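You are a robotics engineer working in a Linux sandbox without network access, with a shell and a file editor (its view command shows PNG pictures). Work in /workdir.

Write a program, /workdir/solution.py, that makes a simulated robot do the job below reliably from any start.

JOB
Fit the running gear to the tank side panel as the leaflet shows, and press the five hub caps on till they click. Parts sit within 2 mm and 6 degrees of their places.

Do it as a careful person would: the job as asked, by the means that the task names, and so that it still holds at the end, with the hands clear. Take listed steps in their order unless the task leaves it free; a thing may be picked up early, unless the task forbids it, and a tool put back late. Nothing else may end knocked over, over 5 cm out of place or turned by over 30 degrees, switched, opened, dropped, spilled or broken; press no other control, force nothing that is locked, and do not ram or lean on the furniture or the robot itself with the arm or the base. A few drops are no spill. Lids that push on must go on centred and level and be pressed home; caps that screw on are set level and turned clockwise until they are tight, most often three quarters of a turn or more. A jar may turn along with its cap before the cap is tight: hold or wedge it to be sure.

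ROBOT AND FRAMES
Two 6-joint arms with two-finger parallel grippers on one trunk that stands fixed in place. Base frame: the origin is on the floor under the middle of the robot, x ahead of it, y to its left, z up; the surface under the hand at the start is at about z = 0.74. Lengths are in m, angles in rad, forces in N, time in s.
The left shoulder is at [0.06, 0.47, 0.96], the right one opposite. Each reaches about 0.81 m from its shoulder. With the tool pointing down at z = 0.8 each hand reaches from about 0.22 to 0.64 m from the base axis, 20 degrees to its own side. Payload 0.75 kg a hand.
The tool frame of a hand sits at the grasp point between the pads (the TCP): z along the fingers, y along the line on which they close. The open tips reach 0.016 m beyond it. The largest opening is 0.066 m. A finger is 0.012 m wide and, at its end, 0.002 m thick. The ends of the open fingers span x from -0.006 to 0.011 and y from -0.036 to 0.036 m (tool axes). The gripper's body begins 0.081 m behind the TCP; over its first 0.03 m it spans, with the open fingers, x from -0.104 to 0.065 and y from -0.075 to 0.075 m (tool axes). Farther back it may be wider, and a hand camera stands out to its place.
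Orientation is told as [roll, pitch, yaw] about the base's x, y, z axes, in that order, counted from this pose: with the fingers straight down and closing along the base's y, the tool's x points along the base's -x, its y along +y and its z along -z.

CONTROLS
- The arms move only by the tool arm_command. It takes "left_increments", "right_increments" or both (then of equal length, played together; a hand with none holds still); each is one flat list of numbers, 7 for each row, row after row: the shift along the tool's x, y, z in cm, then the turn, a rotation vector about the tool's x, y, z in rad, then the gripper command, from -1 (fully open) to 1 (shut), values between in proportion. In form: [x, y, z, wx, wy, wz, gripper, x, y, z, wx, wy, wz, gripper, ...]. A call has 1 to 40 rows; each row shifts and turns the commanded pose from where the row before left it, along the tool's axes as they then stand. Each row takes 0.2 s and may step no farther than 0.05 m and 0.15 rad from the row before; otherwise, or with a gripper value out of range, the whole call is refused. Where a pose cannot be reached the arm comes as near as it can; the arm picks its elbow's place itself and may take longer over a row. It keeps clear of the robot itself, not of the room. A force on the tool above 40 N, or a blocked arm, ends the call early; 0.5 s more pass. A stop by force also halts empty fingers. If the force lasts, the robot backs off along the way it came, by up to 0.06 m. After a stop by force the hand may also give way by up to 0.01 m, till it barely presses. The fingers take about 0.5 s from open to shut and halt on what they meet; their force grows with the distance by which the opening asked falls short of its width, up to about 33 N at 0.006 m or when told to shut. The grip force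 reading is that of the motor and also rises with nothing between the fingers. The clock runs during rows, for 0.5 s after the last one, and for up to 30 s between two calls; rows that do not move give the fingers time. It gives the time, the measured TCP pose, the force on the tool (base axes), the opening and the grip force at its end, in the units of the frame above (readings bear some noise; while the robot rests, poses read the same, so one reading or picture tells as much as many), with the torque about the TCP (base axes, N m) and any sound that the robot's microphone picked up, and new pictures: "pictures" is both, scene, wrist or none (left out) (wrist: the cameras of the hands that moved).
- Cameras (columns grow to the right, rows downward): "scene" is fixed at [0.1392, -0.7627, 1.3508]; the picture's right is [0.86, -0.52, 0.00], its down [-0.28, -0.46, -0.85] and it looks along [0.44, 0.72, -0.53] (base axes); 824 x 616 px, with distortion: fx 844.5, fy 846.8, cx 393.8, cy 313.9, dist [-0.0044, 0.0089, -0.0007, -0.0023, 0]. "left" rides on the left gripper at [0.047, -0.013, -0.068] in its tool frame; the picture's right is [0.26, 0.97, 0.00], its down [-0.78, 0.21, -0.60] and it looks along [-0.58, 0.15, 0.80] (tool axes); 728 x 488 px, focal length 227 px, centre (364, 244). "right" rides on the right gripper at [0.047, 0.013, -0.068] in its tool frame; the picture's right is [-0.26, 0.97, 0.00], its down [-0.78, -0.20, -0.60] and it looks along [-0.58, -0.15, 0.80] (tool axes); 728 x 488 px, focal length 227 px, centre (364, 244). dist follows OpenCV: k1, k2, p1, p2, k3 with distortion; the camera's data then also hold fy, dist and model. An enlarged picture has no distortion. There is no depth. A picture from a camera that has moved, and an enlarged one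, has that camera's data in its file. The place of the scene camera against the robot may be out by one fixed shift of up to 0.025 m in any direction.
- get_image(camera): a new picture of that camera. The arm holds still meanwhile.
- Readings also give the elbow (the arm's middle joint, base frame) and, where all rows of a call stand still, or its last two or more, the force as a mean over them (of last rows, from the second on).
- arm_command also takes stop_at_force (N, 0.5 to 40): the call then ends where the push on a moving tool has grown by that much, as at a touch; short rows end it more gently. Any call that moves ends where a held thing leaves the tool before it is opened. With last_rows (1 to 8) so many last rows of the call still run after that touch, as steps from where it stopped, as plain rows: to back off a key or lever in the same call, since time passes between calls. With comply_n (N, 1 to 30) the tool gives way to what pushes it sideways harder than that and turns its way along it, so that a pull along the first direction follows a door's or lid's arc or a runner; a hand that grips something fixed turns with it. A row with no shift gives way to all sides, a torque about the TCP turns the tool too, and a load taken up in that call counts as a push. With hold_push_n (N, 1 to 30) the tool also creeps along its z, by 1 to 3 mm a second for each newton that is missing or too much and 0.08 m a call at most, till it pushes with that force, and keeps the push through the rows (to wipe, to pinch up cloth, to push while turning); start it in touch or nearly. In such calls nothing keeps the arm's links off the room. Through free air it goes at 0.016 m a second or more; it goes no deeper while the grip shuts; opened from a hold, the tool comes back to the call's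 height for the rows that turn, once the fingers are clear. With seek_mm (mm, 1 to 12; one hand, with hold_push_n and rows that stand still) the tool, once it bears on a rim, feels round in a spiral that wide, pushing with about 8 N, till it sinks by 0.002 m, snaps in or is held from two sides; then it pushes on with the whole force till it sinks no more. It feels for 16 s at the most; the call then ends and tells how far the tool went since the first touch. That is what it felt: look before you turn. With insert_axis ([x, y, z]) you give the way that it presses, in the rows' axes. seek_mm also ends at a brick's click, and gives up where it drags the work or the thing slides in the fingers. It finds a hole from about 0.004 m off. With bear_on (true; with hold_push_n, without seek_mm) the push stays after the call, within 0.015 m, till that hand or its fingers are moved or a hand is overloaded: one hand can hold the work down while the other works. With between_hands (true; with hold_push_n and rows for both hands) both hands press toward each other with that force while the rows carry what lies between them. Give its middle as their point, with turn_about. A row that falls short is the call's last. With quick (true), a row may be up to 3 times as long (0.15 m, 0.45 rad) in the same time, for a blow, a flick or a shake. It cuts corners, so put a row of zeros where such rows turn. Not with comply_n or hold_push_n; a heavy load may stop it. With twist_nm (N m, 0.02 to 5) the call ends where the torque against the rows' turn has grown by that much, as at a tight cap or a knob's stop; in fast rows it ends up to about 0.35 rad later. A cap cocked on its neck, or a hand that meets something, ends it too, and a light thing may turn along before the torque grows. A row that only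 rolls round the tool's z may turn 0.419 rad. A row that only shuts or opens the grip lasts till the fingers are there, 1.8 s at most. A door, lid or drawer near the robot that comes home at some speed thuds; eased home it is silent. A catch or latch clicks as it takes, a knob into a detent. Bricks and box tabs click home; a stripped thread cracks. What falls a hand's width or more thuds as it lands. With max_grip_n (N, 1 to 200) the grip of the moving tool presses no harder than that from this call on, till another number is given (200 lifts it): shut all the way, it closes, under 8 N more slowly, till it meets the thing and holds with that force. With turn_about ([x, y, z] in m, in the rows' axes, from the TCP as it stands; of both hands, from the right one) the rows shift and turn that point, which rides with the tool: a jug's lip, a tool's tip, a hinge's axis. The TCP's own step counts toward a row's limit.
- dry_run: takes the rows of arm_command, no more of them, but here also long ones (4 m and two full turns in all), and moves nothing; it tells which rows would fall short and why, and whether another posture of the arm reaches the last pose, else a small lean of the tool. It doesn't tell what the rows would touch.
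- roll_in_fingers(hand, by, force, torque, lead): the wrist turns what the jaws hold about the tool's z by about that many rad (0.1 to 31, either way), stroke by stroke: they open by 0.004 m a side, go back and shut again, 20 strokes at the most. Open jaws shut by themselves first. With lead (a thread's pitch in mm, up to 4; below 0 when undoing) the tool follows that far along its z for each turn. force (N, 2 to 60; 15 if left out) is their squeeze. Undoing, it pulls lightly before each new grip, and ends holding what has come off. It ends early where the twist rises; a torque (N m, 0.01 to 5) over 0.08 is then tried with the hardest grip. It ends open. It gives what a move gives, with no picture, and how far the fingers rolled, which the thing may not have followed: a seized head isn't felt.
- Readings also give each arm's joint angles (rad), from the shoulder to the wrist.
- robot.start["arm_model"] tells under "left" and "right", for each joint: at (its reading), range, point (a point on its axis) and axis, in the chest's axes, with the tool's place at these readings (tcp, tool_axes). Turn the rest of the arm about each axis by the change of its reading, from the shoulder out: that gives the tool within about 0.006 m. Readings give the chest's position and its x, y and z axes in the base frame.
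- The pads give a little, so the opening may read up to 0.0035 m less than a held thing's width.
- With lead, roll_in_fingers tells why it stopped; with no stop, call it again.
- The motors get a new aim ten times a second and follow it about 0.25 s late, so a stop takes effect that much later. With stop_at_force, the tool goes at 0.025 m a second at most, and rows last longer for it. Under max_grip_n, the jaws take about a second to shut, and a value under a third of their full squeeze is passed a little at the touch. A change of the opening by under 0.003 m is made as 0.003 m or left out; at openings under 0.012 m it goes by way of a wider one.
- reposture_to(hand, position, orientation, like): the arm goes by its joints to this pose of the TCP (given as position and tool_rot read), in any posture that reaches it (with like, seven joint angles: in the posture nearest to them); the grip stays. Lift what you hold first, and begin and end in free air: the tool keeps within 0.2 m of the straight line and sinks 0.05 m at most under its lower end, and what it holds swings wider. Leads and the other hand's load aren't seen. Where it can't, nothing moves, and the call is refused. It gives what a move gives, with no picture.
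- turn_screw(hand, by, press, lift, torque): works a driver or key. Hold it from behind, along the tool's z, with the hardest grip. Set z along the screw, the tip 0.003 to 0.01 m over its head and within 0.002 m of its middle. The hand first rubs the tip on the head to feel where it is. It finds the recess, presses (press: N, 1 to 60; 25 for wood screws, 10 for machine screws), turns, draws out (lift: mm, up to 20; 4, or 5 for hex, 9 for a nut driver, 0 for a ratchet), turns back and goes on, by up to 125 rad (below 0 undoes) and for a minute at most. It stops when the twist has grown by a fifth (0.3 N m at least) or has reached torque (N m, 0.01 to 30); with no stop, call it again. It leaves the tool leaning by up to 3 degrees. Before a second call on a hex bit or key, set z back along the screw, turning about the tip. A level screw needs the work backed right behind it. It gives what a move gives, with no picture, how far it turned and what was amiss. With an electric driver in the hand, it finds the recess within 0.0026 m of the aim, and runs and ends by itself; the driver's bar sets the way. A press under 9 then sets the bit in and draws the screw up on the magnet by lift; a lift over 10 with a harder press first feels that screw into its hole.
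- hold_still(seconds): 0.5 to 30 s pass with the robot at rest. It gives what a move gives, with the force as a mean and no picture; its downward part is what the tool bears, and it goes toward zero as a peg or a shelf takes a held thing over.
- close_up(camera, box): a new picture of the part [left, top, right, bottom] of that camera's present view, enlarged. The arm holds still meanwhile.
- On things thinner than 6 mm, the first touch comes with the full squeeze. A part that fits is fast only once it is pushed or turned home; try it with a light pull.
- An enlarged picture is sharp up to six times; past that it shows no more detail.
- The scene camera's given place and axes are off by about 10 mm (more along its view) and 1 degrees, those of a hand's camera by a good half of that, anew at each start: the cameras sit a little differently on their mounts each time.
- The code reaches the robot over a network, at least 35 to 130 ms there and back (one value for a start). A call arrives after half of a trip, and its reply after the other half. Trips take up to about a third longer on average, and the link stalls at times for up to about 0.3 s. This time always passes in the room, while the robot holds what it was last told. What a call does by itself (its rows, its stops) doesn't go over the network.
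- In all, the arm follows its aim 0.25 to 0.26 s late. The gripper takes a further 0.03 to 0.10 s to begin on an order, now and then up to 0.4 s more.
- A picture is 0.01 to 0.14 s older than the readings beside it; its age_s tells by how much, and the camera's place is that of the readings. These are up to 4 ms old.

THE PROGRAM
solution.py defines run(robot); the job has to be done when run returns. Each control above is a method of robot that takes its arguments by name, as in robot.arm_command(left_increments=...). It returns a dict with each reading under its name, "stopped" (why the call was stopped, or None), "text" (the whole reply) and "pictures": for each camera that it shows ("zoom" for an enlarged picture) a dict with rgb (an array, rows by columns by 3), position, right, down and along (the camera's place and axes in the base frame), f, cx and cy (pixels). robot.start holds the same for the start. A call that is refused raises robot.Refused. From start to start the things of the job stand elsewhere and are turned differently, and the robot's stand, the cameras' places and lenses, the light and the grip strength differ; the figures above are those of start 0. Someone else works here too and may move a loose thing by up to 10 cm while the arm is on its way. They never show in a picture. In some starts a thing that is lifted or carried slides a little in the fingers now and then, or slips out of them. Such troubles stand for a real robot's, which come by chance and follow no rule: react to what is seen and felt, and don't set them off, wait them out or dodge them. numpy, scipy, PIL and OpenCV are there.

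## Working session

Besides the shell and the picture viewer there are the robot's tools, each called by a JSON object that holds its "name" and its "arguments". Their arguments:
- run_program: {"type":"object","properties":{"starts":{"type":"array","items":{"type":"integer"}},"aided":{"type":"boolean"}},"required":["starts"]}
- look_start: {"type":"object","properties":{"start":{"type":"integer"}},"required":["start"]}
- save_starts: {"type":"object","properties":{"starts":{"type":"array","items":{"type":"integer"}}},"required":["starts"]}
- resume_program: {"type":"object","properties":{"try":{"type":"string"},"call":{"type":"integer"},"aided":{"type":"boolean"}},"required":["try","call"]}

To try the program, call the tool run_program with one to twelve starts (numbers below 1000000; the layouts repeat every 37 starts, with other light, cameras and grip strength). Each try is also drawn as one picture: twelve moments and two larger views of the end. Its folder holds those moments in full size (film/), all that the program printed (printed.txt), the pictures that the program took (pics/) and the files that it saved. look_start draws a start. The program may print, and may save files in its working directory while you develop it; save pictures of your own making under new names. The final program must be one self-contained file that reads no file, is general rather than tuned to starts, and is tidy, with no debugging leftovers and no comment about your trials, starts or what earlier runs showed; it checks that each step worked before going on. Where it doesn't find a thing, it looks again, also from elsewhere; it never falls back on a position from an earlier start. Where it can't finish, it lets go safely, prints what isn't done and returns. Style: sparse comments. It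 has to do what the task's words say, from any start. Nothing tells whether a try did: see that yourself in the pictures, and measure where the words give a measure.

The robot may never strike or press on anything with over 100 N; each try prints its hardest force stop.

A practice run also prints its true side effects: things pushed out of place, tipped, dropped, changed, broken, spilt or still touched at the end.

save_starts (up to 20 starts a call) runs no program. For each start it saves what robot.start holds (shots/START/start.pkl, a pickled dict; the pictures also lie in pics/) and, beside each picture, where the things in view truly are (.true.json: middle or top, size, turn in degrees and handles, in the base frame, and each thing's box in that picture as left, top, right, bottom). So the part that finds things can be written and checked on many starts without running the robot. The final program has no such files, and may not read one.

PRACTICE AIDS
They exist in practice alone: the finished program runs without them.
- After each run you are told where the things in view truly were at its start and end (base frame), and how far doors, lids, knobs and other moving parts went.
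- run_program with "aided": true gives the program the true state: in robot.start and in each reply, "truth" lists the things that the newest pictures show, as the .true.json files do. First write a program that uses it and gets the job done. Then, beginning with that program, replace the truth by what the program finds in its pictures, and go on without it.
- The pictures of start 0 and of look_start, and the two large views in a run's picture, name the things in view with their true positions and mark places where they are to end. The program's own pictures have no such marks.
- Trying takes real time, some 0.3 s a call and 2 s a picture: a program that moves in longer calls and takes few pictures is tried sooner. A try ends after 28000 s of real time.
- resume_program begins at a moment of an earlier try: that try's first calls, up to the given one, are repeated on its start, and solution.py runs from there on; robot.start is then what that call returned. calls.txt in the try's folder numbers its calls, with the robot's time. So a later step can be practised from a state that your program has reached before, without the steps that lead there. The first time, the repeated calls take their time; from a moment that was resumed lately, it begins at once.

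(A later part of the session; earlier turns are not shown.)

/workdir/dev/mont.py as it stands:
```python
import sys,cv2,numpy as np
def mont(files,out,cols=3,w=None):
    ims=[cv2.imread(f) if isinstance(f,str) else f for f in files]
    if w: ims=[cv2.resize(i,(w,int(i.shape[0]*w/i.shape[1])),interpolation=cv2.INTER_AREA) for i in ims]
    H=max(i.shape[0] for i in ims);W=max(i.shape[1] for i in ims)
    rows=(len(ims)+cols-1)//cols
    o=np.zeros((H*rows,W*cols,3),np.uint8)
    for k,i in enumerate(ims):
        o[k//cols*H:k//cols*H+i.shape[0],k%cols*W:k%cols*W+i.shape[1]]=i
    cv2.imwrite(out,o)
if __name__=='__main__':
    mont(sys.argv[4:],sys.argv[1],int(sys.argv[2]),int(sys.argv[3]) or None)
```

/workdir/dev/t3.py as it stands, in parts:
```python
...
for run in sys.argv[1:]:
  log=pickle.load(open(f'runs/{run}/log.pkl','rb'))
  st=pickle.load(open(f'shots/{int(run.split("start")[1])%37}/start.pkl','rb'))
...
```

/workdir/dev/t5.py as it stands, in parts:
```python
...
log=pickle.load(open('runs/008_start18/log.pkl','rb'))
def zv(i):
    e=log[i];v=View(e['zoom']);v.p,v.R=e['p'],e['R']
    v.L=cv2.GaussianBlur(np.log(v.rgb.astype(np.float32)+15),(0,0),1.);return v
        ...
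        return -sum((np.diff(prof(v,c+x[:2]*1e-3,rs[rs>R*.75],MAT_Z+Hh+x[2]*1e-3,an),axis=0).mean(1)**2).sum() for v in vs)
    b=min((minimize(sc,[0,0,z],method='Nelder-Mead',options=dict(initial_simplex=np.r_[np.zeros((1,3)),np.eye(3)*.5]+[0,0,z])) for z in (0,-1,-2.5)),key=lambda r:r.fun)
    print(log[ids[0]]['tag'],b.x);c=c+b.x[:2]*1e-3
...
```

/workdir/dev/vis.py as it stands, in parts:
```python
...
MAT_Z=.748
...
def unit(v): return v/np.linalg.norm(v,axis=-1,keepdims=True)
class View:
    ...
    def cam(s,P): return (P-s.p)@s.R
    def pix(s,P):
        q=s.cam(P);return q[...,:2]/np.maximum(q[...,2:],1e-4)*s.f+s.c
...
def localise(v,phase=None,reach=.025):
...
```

View /tmp/m.png

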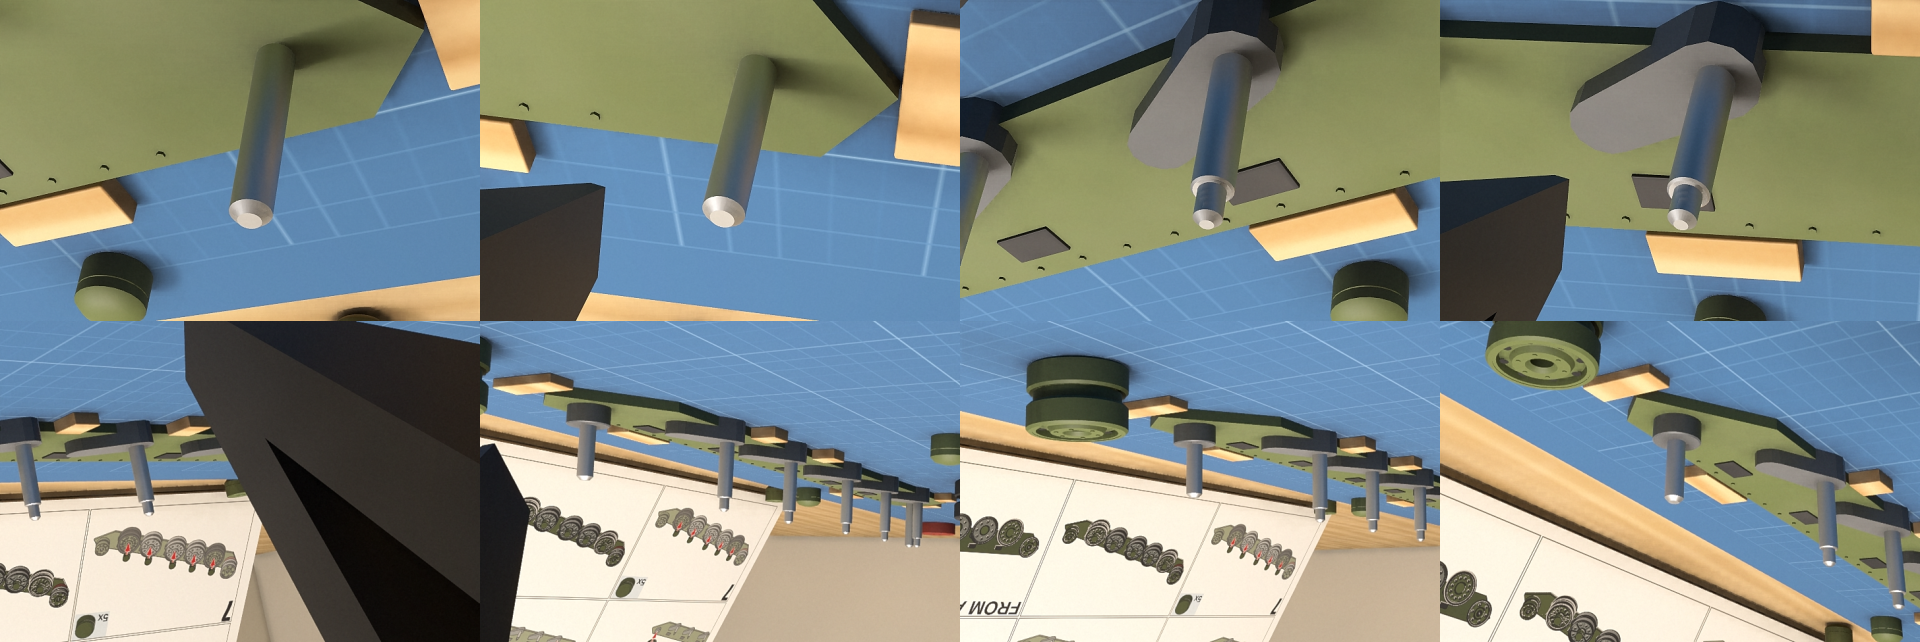

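```bash
cd /workdir
cat > dev/fit.py <<'E'
from vis import *
def shape(rings,walls):
    """rings: (r, z, slope of the outward normal in degrees, weight); walls: (r0, z0, r1, z1, weight); mm"""
    S=[]
    for r,z,slope,w in rings:
        arcs=12 if r>10 else 6
        for a in (np.arange(arcs*4)+.5)*np.pi/2/arcs:
            S.append((r/1e3,z/1e3,np.cos(np.radians(slope)),np.sin(np.radians(slope)),a,0,w))
    for r0,z0,r1,z1,w in walls:
        n=unit(np.array([z1-z0,r0-r1],float))
        for side in (1,-1):
            for t in (.14,.38,.62,.86):
                S.append(((r0+t*(r1-r0))/1e3,(z0+t*(z1-z0))/1e3,n[0],n[1],0,side,w))
    return np.array(S).T
def outline(S,c,a,eye):
    r,z,nr,nz,ang,side,w=S
    e=eye-c;ez=(e*a).sum(1,keepdims=True);u=e-ez*a+1e-9;er=np.linalg.norm(u,axis=1,keepdims=True);u=u/er
    B=np.stack([u,np.cross(a,u),a],1)
    graze=(r-nz/np.where(np.abs(nr)<1e-6,1e-6,nr)*(ez-z))/er
    ang=np.where(side!=0,side*np.arccos(np.clip(graze,-1,1)),ang)
    co,si=np.cos(ang),np.sin(ang)
    seen=np.where(side!=0,np.abs(graze)<1,nr*(er*co-r)+nz*(ez-z)>0)
    P=c[:,None]+np.stack([r*co,r*si,z+0*co],-1)@B
    T=np.where((side!=0)[:,None],np.stack([-nz*co,-nz*si,nr+0*co],-1),np.stack([-si,co,0*co],-1))@B
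    return P,T,seen
def tones(v,sigma):
    if not hasattr(v,'cache'): v.cache={}
    if sigma not in v.cache:
        v.cache[sigma]=np.log(cv2.GaussianBlur(v.rgb.astype(np.float32),(0,0),sigma)+25)
    return v.cache[sigma]
def edge_score(v,S,c,a,sigma,hidden=None):
    P,T,seen=outline(S,c,a,v.p)
    uv=v.pix(P);t=unit(v.pix(P+1e-4*T)-uv+1e-9);n=t[...,::-1]*[sigma,-sigma]
    h,w=v.rgb.shape[:2]
    seen&=(uv[...,0]>2)&(uv[...,0]<w-3)&(uv[...,1]>2)&(uv[...,1]<h-3)
    if hidden is not None: seen&=~hidden
    img=tones(v,sigma)
    d=cv2.remap(img,(uv+n).astype(np.float32),None,cv2.INTER_LINEAR)-cv2.remap(img,(uv-n).astype(np.float32),None,cv2.INTER_LINEAR)
    g=np.linalg.norm((d*seen[...,None]).reshape(len(c),-1,4,3).mean(2),axis=2)
    W=S[6][::4]
    return (g/(g+.3))@W,seen.reshape(len(c),-1,4).mean(2)@W
def draw(v,S,c,a,im=None):
    im=v.rgb[...,::-1].copy() if im is None else im
    P,T,seen=outline(S,c[None],a[None],v.p)
    for p in v.pix(P)[seen]: cv2.circle(im,tuple((p*16).astype(int)),14,(255,0,255),-1,cv2.LINE_AA,4)
    return im
E
cat > dev/t6.py <<'E'
import sys,pickle
sys.path.insert(0,'dev')
from fit import *
from t5 import zv,log
from mont import mont
np.set_printoptions(suppress=True,linewidth=200,precision=2)
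Z=np.array([0,0,1.])
def side_view(v,c,w=.012,z0=-.002,z1=.042,s=.00006):
    u=v.p-c;u[2]=0;u=unit(u);t=np.cross(Z,u)
    a,b=np.meshgrid(np.arange(-w,w,s),np.arange(z1,z0,-s))
    im=cv2.remap(v.rgb[...,::-1],v.pix(c*[1,1,0]+a[...,None]*t+(b[...,None]+MAT_Z)*Z).astype(np.float32),None,cv2.INTER_CUBIC)
    for z in range(0,int(z1*1000)+1,2): 
        y=int((z1-z/1e3)/s);cv2.line(im,(0,y),(12,y),(0,0,255));cv2.putText(im,str(z),(14,y+4),0,.4,(0,0,255))
    for x in range(-10,11): cv2.line(im,(int((w+x/1e3)/s),0),(int((w+x/1e3)/s),10 if x else 30),(0,0,255))
    return im
# triangulate tips over all wide pictures of two runs
views=[]
for run,b in (('006_start17',(.485,0)),('006_start22',(.485,0))):
    for e in pickle.load(open(f'runs/{run}/log.pkl','rb')):
        if e['tag']!='pose':continue
        v=View(e['pic']);r=localise(v,np.array(b)%.05)
        if r is None or min(r['fit'])<.9 or np.abs(r['p']-v.p).max()>.02: continue
        v.p,v.R=r['p']-[b[0],b[1],0],r['R'];views.append(v)
for e in log:
    for k in ('pic','zoom'):
        v=View(e[k]);v.p,v.R=e['p']-[.385,-.05,0],e['R'];views.append(v)
pickle.dump(views,open('dev/views.pkl','wb'))
from scipy.optimize import minimize
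out=[]
for i,(x,y) in enumerate([(.08,.168),(.055,.115),(.055,.06),(.055,0),(.055,-.045),(.055,-.105),(.08,-.168)]):
    def sc(P,sg,vs):
        tot=0
        for v in vs:
            uv=v.pix(P).astype(np.float32)[None];k=v.f/np.linalg.norm(v.p-P[0])/2000
            k=max(round(k*2)/2,.5)
            tot=tot+np.clip(cv2.remap(tones(v,k*sg).mean(2)-tones(v,k*sg*3).mean(2),uv,None,cv2.INTER_LINEAR)[0],-.1,.35)
        return tot
    c=np.array([x,y,.783])
    vs=[v for v in views if np.linalg.norm(v.p-c)<.22 and v.cam(c)[2]>.03 and (np.abs(v.pix(c)-v.rgb.shape[1::-1]/np.float64(2))<[340,220]).all()]
    G=np.stack(np.meshgrid(np.arange(-.014,.014,.001),np.arange(-.016,.016,.001),np.arange(-.012,.006,.001)),-1).reshape(-1,3)+c
    c=G[np.argmax(sc(G,2,vs))]
    G=np.stack(np.meshgrid(*[np.arange(-.0015,.0015,.0001)]*3),-1).reshape(-1,3)+c
    c=G[np.argmax(sc(G,1.5,vs))]
    print(i,len(vs),(c-[0,0,MAT_Z])*1e3);out.append(c)
mont([side_view(views[-88+2*i+1],out[k]) for i,k in ((13,0),(16,1),(33,3),(41,6))],'/tmp/m.png',4)
E
python3 dev/t6.py
```

```text
0 22 [ 80.4 167.5  32.2]
1 29 [ 56.5 116.   36.1]
2 33 [56.5 61.9 36.2]
3 30 [56.6  7.9 36.2]
4 29 [ 56.5 -56.2  36.4]
5 20 [  56.6 -112.2   36.4]
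6 14 [  80.9 -168.8   29.5]
```

View /tmp/m.png

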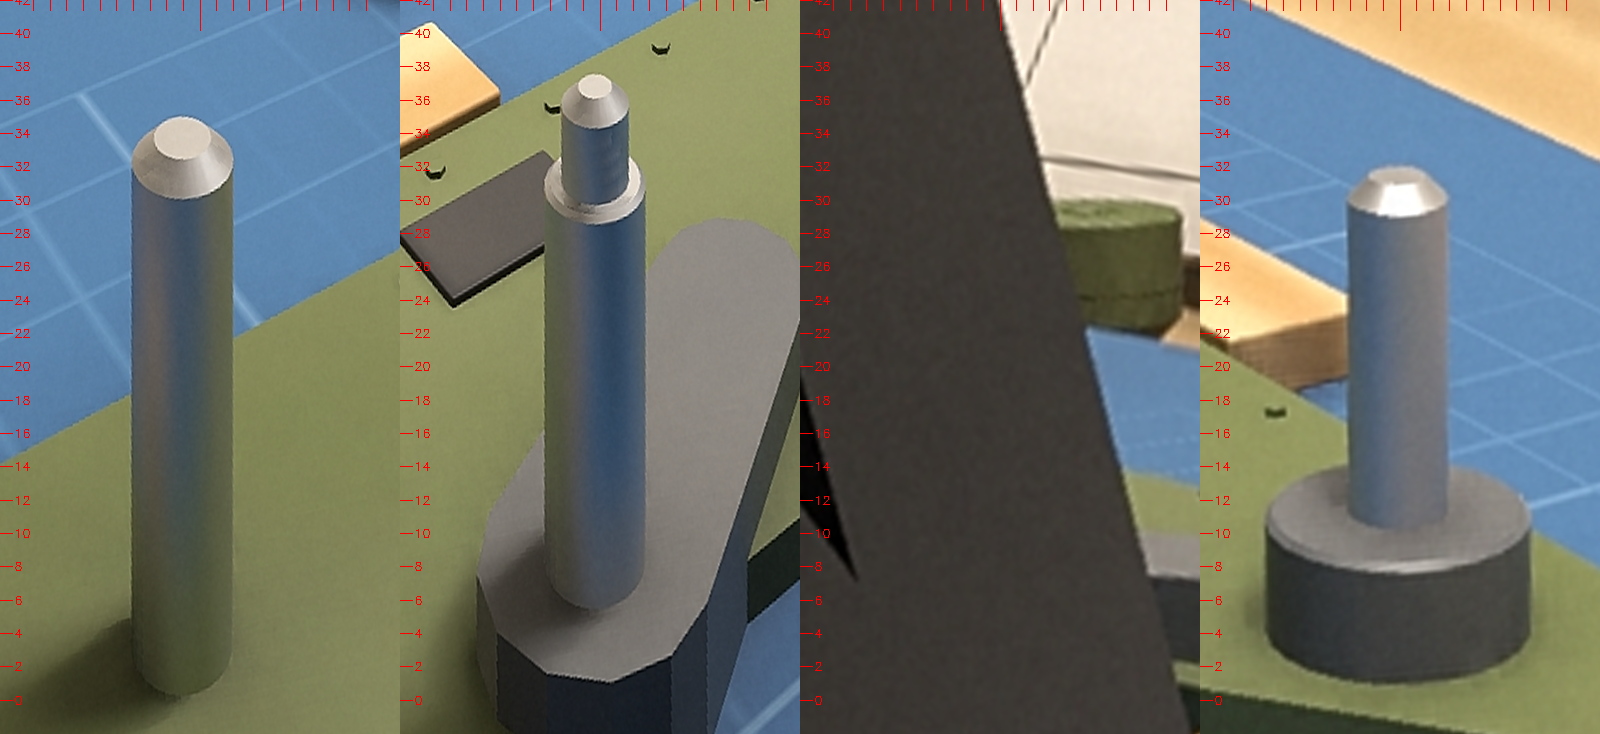

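```bash
cd /workdir; cat > dev/t7.py <<'E'
import sys,pickle
sys.path.insert(0,'dev')
from fit import *
from mont import mont
from scipy.optimize import minimize
np.set_printoptions(suppress=True,linewidth=200,precision=2)
views=pickle.load(open('dev/views.pkl','rb'));Z=np.array([0,0,1.])
zv=lambda i:views[-88+2*i+1]
def opt(f,x0,steps=(2,1.2)):
    x=np.array(x0,float)
    for sg in steps:
        for _ in range(2): x=minimize(lambda x:-f(x,sg),x,method='Nelder-Mead',options=dict(initial_simplex=x+np.r_[np.zeros((1,len(x))),np.eye(len(x))*.25],xatol=.01,fatol=1e-4)).x
    return x
def endpin(top,base): return shape([(1.7,top,90,1),(3,top-1.3,20,1),(3,base,0,1)],[(3,base+2,3,(base+top)/2,3),(3,(base+top)/2,3,top-1.5,3)])
def axle(top,sh,base): return shape([(1,top,90,1),(2,top-1,20,1),(3,sh-.3,0,1),(3,base,0,1)],[(3,base+2,3,20,3),(3,20,3,sh-1,3),(2,sh+1,2,top-1,3)])
for i,(x,y) in enumerate([(80.4,168.5),(56.5,116),(56.5,62),(56.5,8),(56.5,-56),(56.5,-112),(80.7,-168.8)]):
    c=np.array([x/1e3,y/1e3,.77])
    vs=[v for v in views[-87::2] if np.linalg.norm(v.p-c)<.16 and v.cam(c)[2]>.03 and (np.abs(v.pix(c)-[364,244])<[340,220]).all()]
    mk=(lambda p:endpin(*p)) if i in(0,6) else (lambda p:axle(*p))
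    p0={0:[33.3,3],6:[31,11]}.get(i,[37,31,9])
    r=opt(lambda p,sg:sum(edge_score(v,mk(p[2:]),np.array([[p[0]/1e3,p[1]/1e3,MAT_Z]]),Z[None],sg)[0][0] for v in vs),[x,y]+p0,(3,1.5))
    print(i,len(vs),r)
# cap
def cap(R,h,rb,zb,top):
    zs=h+(top-h)*np.array([0,.36,.64,.84,.96]);k=np.array([1,.8,.6,.4,.2])*R
    return shape([(R,h,20,2),(R,.3,0,1),(R,zb,0,.5)],[(R,.5,R,h,3)]+[(k[j],zs[j],k[j+1],zs[j+1],1) for j in range(4)])
ims=[]
for ids,c in (((9,10),(.268,.043)),((28,29),(.366,-.107))):
    c=np.array(c)-[.385,-.05]
    r=opt(lambda p,sg:sum(edge_score(zv(i),cap(*p[2:]),np.array([[p[0]/1e3,p[1]/1e3,MAT_Z]]),Z[None],sg)[0][0] for i in ids),list(c*1e3)+[8,8.6,8,6,11.5],(6,3,1.5));print('cap',r)
    v=zv(ids[1]);ims.append(draw(v,cap(*r[2:]),np.r_[r[:2]/1e3,MAT_Z],Z)[80:400,200:520])
ims.append(zv(8).rgb[100:420,200:520,::-1])
# panel ortho at z=3mm
s=.00025;y,x=np.meshgrid(np.arange(.22,-.22,-s),np.arange(.12,.03,-s));P=np.stack([x,y,x*0+MAT_Z+.003],-1)
acc=[]
for v in views[:-88]:
    if not(.13<v.p[2]-MAT_Z<.26): continue
    uv=v.pix(P).astype(np.float32);im=cv2.remap(v.rgb[...,::-1],uv,None,cv2.INTER_CUBIC).astype(np.float32)
    im[(im.max(2)<45)|(np.linalg.norm(P-v.p,axis=2)>.3)]=np.nan;acc.append(im)
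o=np.nan_to_num(np.nanmedian(acc,0)).astype(np.uint8)
for yy in range(-200,201,20): cv2.putText(o,str(yy),(int((220-yy)*4)-3,20),0,.4,(0,255,255));cv2.line(o,(int((220-yy)*4),0),(int((220-yy)*4),8),(0,255,255))
for xx in range(40,120,10): cv2.putText(o,'-'+str(xx),(0,int((120-xx)*4)+4),0,.4,(0,255,255))
top=np.zeros((320,o.shape[1],3),np.uint8);top[:,:960]=np.hstack(ims)
cv2.imwrite('/tmp/m.png',np.vstack([top,o]))
v=zv(8);print(v.p,v.f)
E
python3 dev/t7.py 2>&1 | grep -v -i warn
```

```text
  o=np.nan_to_num(np.nanmedian(acc,0)).astype(np.uint8)
0 3 [ 80.61 168.7   34.06   4.02]
1 3 [ 56.4  116.57  37.08  31.45   9.05]
2 2 [56.14 62.58 37.36 31.77  8.62]
3 0 [56.5  8.  37.  31.   9. ]
4 0 [ 56.5 -56.   37.   31.    9. ]
5 0 [  56.5 -112.    37.    31.     9. ]
6 0 [  80.7 -168.8   31.    11. ]
cap [-117.51   93.58    8.02    8.78    6.77    8.78   11.19]
cap [-19.09 -56.75   8.01   8.99   8.55   6.1   11.27]
[0.09 0.19 0.87] 1356.4
```

View /tmp/m.png

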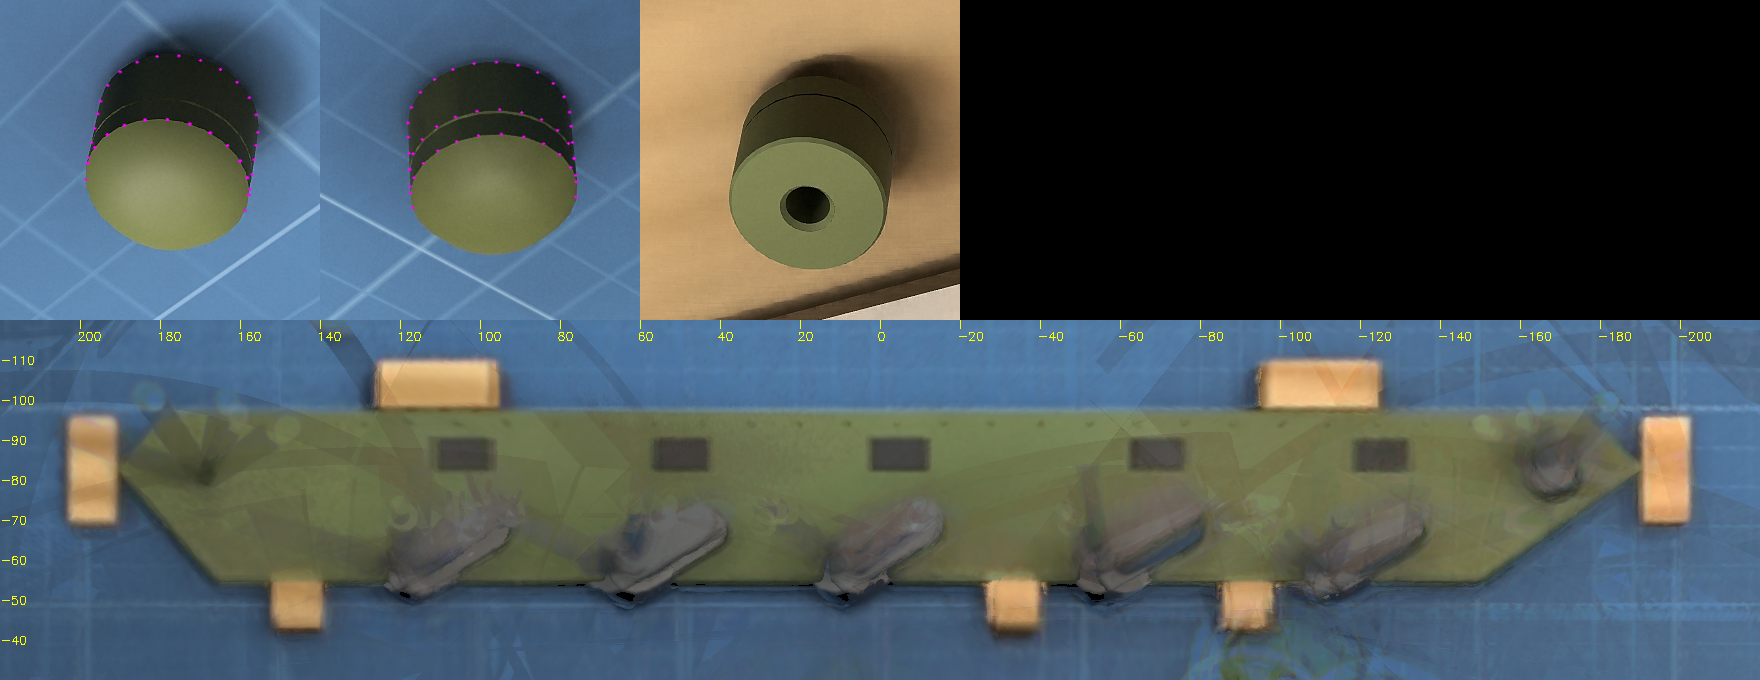

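```bash
cd /workdir; ls; ls dev runs; wc -l dev/*.py
```

```text
dev
pics
runs
shots
solution.py
start0
dev:
base.py
cat.sh
collect1.py
collect2.py
collect3.py
fit.py
kin.py
mont.py
t1.py
t2.py
t3.py
t4.py
t5.py
t6.py
t7.py
tab.py
views.pkl
vis.py

runs:
002_start1
004_start22
005_start0
006_start17
006_start22
007_start36
008_start18
   29 dev/base.py
   22 dev/collect1.py
   37 dev/collect2.py
   31 dev/collect3.py
   46 dev/fit.py
   23 dev/kin.py
   12 dev/mont.py
   12 dev/t1.py
   11 dev/t2.py
   33 dev/t3.py
   37 dev/t4.py
   37 dev/t5.py
   45 dev/t6.py
   45 dev/t7.py
    9 dev/tab.py
  101 dev/vis.py
  530 total
```

```bash
cd /workdir/dev; cat base.py kin.py vis.py fit.py mont.py cat.sh
```

```text
import numpy as np, cv2, pickle
from scipy.spatial.transform import Rotation as Rot
R0=np.diag([-1.,1,-1])
def rot_of(rpy): return Rot.from_euler('xyz',rpy).as_matrix()@R0
def rpy_of(R): return Rot.from_matrix(R@R0.T).as_euler('xyz')
def lean_rot(az,lean,roll=0.):
    return Rot.from_euler('z',az).as_matrix()@Rot.from_euler('y',-lean).as_matrix()@R0@Rot.from_euler('z',roll).as_matrix()
class Arm:
    def __init__(s,robot,name):
        s.r=robot;s.n=name;s.take(robot.start);s.cp=s.p.copy();s.cR=s.R.copy();s.g=-1.
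    def take(s,r):
        s.p=np.array(r[s.n+'_position']);s.R=rot_of(r[s.n+'_tool_rot']);s.last=r
    def rows(s,p,R,step=.04,rs=.12,n=1):
        rv=Rot.from_matrix(s.cR.T@R).as_rotvec()
        n=max(n,int(np.ceil(max(np.linalg.norm(p-s.cp)/step,np.linalg.norm(rv)/rs))))
        out=[];Rc=s.cR
        for i in range(n):
            out+=list(Rc.T@(p-s.cp)/n*100)+list(rv/n)+[s.g]
            Rc=Rc@Rot.from_rotvec(rv/n).as_matrix()
        return [float(x) for x in out]
    def go(s,p=None,R=None,hold=0,step=.04,n=1,**kw):
        p=s.cp if p is None else np.array(p,float);R=s.cR if R is None else R
        rows=s.rows(p,R,step=step,n=n)+[0,0,0,0,0,0,s.g]*hold
        r=s.r.arm_command(**{s.n+'_increments':rows},**kw)
        s.cp=p.copy();s.cR=R.copy();s.take(r)
        return r
    def show(s,tag=''):
        r=s.last
        print(tag,'t',r['time_s'],'cmd',np.round(s.cp*1000,1),'err',np.round((s.p-s.cp)*1000,1),'rot',np.round(np.degrees(Rot.from_matrix(s.R@s.cR.T).as_rotvec()),2),'F',r[s.n+'_contact_force'],'q',r[s.n+'_joint angles'],'w',r[s.n+'_width'],r['stopped'] or '')
import numpy as np
from vis import expm,logm,unit,Rot
R0=np.diag([-1.,1,-1])
def rot_of(rpy): return Rot.from_euler('xyz',rpy).as_matrix()@R0
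class Chain:
    def __init__(s,m,chest):
        j=[0,1,3,4,5,6]
        s.at=np.array(m['at'])[j];s.pt=np.array(m['point'])[j]+chest;s.ax=unit(np.array(m['axis'])[j]);s.rng=np.array(m['range'])[j]
        s.tcp=np.array(m['tcp'])+chest
        u,_,vt=np.linalg.svd(np.array(m['tool_axes']).T);s.R=u@vt
    def fk(s,q):
        R=np.eye(3);t=np.zeros(3);pts=[];axs=[]
        for i in range(6):
            pts.append(R@s.pt[i]+t);axs.append(R@s.ax[i])
            E=expm(s.ax[i]*(q[i]-s.at[i]))
            t=t+R@(s.pt[i]-E@s.pt[i]);R=R@E
        p=R@s.tcp+t;axs=np.array(axs);pts=np.array(pts)
        return p,R@s.R,np.r_[np.cross(axs,p-pts).T,axs.T],pts
    def ik(s,p,R,q):
        for _ in range(8):
            a,B,J,_=s.fk(q)
            q=q+np.linalg.solve(J.T@J+1e-8*np.eye(6),J.T@np.r_[p-a,logm(R@B.T)])
        return q
import numpy as np, cv2
from scipy.spatial.transform import Rotation as Rot
from scipy import ndimage
MAT_Z=.748
def expm(v): return Rot.from_rotvec(v).as_matrix()
def logm(R): return Rot.from_matrix(R).as_rotvec()
def unit(v): return v/np.linalg.norm(v,axis=-1,keepdims=True)
class View:
    def __init__(s,pic):
        s.rgb=pic['rgb'];s.f=pic['f'];s.c=np.array([pic['cx'],pic['cy']])-.5
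        u,_,vt=np.linalg.svd(np.array([pic['right'],pic['down'],pic['along']]).T)
        s.R=u@vt;s.p=np.array(pic['position'],float)
    def cam(s,P): return (P-s.p)@s.R
    def pix(s,P):
        q=s.cam(P);return q[...,:2]/np.maximum(q[...,2:],1e-4)*s.f+s.c
    def rays(s,uv): return np.concatenate([(uv-s.c)/s.f,np.ones(uv.shape[:-1]+(1,))],-1)
    def on_plane(s,uv,z):
        d=s.rays(np.asarray(uv,float))@s.R.T
        return s.p+d*((z-s.p[2])/d[...,2:])
def blue_mask(rgb):
    c=cv2.GaussianBlur(rgb,(0,0),1.2).astype(np.float32)
    r,g,b=c[...,0],c[...,1],c[...,2]
    return (b>1.25*r+6)&(b>1.08*g)&(g>1.12*r)&(b>45)
def ridges(v,sigma=1.2):
    mask=cv2.morphologyEx(blue_mask(v.rgb).astype(np.uint8),cv2.MORPH_CLOSE,np.ones((3,3),np.uint8))
    mask=cv2.erode(mask,np.ones((9,9),np.uint8),borderValue=0)>0
    g=np.log(v.rgb.astype(np.float32)@np.float32([.5,.4,.1])+8)
    def d(a,b,s): return ndimage.gaussian_filter(g,s,order=(b,a))
    gx,gy,xx,xy,yy=d(1,0,sigma),d(0,1,sigma),d(2,0,sigma),d(1,1,sigma),d(0,2,sigma)
    power=np.maximum(-(xx+yy)/2+np.hypot((xx-yy)/2,xy),0)*mask
    a=cv2.GaussianBlur(power*(yy-xx),(0,0),3);b=cv2.GaussianBlur(power*-2*xy,(0,0),3)
    ang=np.arctan2(b,a)/2
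    nx,ny=np.cos(ang),np.sin(ang)
    curv=-(xx*nx*nx+2*xy*nx*ny+yy*ny*ny)
    t=(gx*nx+gy*ny)/np.maximum(curv,1e-6)
    keep=mask&(curv>.003)&(np.abs(t*nx)<=.55)&(np.abs(t*ny)<=.55)
    y,x=np.nonzero(keep)
    n=np.c_[nx[keep],ny[keep]]
    uv=np.c_[x,y]+n*t[keep][:,None]
    w=curv[keep]
    top=np.argsort(-w)[:7000]
    return uv[top],n[top],w[top]
def localise(v,phase=None,reach=.025):
    uv,n,w=ridges(v)
    if len(w)<150: return None
    w=np.minimum(w/np.percentile(w,90),1.3)
    ray=v.rays(uv)
    tang=np.c_[-n[:,1],n[:,0],np.zeros(len(n))]
    N=unit(np.cross(ray,tang))
    R=v.R.copy()
    for s in (.15,.1,.07,.05,.04,.03,.03,.02,.02):
        Nw=N@R.T
        k=(np.abs(Nw[:,1])<np.abs(Nw[:,0])).astype(int)
        e=Nw[np.arange(len(k)),k]
        J=np.cross(Nw,np.eye(3)[k])
        W=w**2/(1+(e/s)**2)**2
        R=expm(-np.linalg.solve((J.T*W)@J+1e-3*np.eye(3),(J.T*W)@e))@R
    d=ray@R.T
    good=(np.abs(e)<.12)&(d[:,2]<-.2*np.linalg.norm(d,axis=1))
    uv,n,w,ray,k,d=uv[good],n[good],w[good],ray[good],1-k[good],d[good]
    if min((k==0).sum(),(k==1).sum())<40: return None
    a=d[np.arange(len(k)),k]/-d[:,2]
    near=1/(1+(np.hypot(d[:,0],d[:,1])/d[:,2]/2)**4)
    x=np.arange(100)*.0005
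    dist=lambda per:np.abs((x+per/2)%per-per/2)
    h0=v.p[2]-MAT_Z
    sg=max(.0008,.006*h0)
    kern=np.exp(-.5*(dist(.05)/sg)**2)+.3*np.exp(-.5*(dist(.01)/sg)**2)
    kern=np.conj(np.fft.rfft(kern-kern.mean()))
    best=(-1,)
    for h in np.arange(max(h0-reach,.015),h0+reach,.003*h0):
        tot,shift=0,[]
        for j in (0,1):
            m=k==j
            hist=np.bincount(((v.p[j]+h*a[m])%.05/.0005+.5).astype(int)%100,(w**2*near)[m],100)
            c=np.fft.irfft(np.fft.rfft(hist)*kern,100)
            i=int(np.argmax(c));tot+=c[i]/np.sqrt(hist.sum());shift.append(i*.0005)
        if tot>best[0]: best=(tot,h,np.array(shift))
    _,h,shift=best
    if phase is None: phase=shift
    p=np.r_[v.p[:2]+(phase-shift+.025)%.05-.025,MAT_Z+h]
    idx=np.arange(len(k));E=np.eye(3)[k]
    for per,s in ((.05,4),(.05,3),(.05,2),(.05,1.5),(.05,1),(.01,1),(.01,.7),(.01,.5),(.01,.4),(.01,.4)):
        d=ray@R.T
        t=(MAT_Z-p[2])/d[:,2]
        P=p+d*t[:,None]
        off=(P[idx,k]-phase[k]+per/2)%per-per/2
        G=E.copy();G[:,2]=-d[idx,k]/d[:,2]
        scale=np.linalg.norm((G@R)[:,:2],axis=1)*t/v.f
        e=off/scale
        J=np.c_[G,np.cross(d,G)*t[:,None]]/scale[:,None]
        W=w**(2 if per>.02 else 1)/(1+(e/s)**2)**2*(per/scale>4*s)
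        A=(J.T*W)@J
        dx=-np.linalg.solve(A+1e-2*np.eye(6),(J.T*W)@e)
        p=p+dx[:3];R=expm(dx[3:])@R
    fit=[(w**2*(np.abs(e)<.8))[k==j].sum()/(w**2)[k==j].sum() for j in (0,1)]
    major=np.abs((P[idx,k]-phase[k]+.025)%.05-.025)<.004
    inl=np.abs(e)<.8
    ratio=[w[inl&major&(k==j)].mean()/max(w[inl&~major&(k==j)].mean(),1e-6) for j in (0,1)]
    sd=np.sqrt(np.diag(np.linalg.inv(A+1e-2*np.eye(6))))
    return dict(p=p,R=R,phase=phase,fit=fit,n=int(inl.sum()),sd=sd,ratio=ratio,rms=np.sqrt((W*e*e).sum()/W.sum()),uv=uv,e=e,P=P,k=k,w=w)
from vis import *
def shape(rings,walls):
    """rings: (r, z, slope of the outward normal in degrees, weight); walls: (r0, z0, r1, z1, weight); mm"""
    S=[]
    for r,z,slope,w in rings:
        arcs=12 if r>10 else 6
        for a in (np.arange(arcs*4)+.5)*np.pi/2/arcs:
            S.append((r/1e3,z/1e3,np.cos(np.radians(slope)),np.sin(np.radians(slope)),a,0,w))
    for r0,z0,r1,z1,w in walls:
        n=unit(np.array([z1-z0,r0-r1],float))
        for side in (1,-1):
            for t in (.14,.38,.62,.86):
                S.append(((r0+t*(r1-r0))/1e3,(z0+t*(z1-z0))/1e3,n[0],n[1],0,side,w))
    return np.array(S).T
def outline(S,c,a,eye):
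    r,z,nr,nz,ang,side,w=S
    e=eye-c;ez=(e*a).sum(1,keepdims=True);u=e-ez*a+1e-9;er=np.linalg.norm(u,axis=1,keepdims=True);u=u/er
    B=np.stack([u,np.cross(a,u),a],1)
    graze=(r-nz/np.where(np.abs(nr)<1e-6,1e-6,nr)*(ez-z))/er
    ang=np.where(side!=0,side*np.arccos(np.clip(graze,-1,1)),ang)
    co,si=np.cos(ang),np.sin(ang)
    seen=np.where(side!=0,np.abs(graze)<1,nr*(er*co-r)+nz*(ez-z)>0)
    P=c[:,None]+np.stack([r*co,r*si,z+0*co],-1)@B
    T=np.where((side!=0)[:,None],np.stack([-nz*co,-nz*si,nr+0*co],-1),np.stack([-si,co,0*co],-1))@B
    return P,T,seen
def tones(v,sigma):
    if not hasattr(v,'cache'): v.cache={}
    if sigma not in v.cache:
        v.cache[sigma]=np.log(cv2.GaussianBlur(v.rgb.astype(np.float32),(0,0),sigma)+25)
    return v.cache[sigma]
def edge_score(v,S,c,a,sigma,hidden=None):
    P,T,seen=outline(S,c,a,v.p)
    uv=v.pix(P);t=unit(v.pix(P+1e-4*T)-uv+1e-9);n=t[...,::-1]*[sigma,-sigma]
    h,w=v.rgb.shape[:2]
    seen&=(uv[...,0]>2)&(uv[...,0]<w-3)&(uv[...,1]>2)&(uv[...,1]<h-3)
    if hidden is not None: seen&=~hidden
    img=tones(v,sigma)
    d=cv2.remap(img,(uv+n).astype(np.float32),None,cv2.INTER_LINEAR)-cv2.remap(img,(uv-n).astype(np.float32),None,cv2.INTER_LINEAR)
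    g=np.linalg.norm((d*seen[...,None]).reshape(len(c),-1,4,3).mean(2),axis=2)
    W=S[6][::4]
    return (g/(g+.3))@W,seen.reshape(len(c),-1,4).mean(2)@W
def draw(v,S,c,a,im=None):
    im=v.rgb[...,::-1].copy() if im is None else im
    P,T,seen=outline(S,c[None],a[None],v.p)
    for p in v.pix(P)[seen]: cv2.circle(im,tuple((p*16).astype(int)),14,(255,0,255),-1,cv2.LINE_AA,4)
    return im
import sys,cv2,numpy as np
def mont(files,out,cols=3,w=None):
    ims=[cv2.imread(f) if isinstance(f,str) else f for f in files]
    if w: ims=[cv2.resize(i,(w,int(i.shape[0]*w/i.shape[1])),interpolation=cv2.INTER_AREA) for i in ims]
    H=max(i.shape[0] for i in ims);W=max(i.shape[1] for i in ims)
    rows=(len(ims)+cols-1)//cols
    o=np.zeros((H*rows,W*cols,3),np.uint8)
    for k,i in enumerate(ims):
        o[k//cols*H:k//cols*H+i.shape[0],k%cols*W:k%cols*W+i.shape[1]]=i
    cv2.imwrite(out,o)
if __name__=='__main__':
    mont(sys.argv[4:],sys.argv[1],int(sys.argv[2]),int(sys.argv[3]) or None)
#!/bin/bash
# concatenates dev modules into solution.py (development only)
cat "$@" | grep -v -E '^from (vis|kin|base) import' > /workdir/solution.py
```

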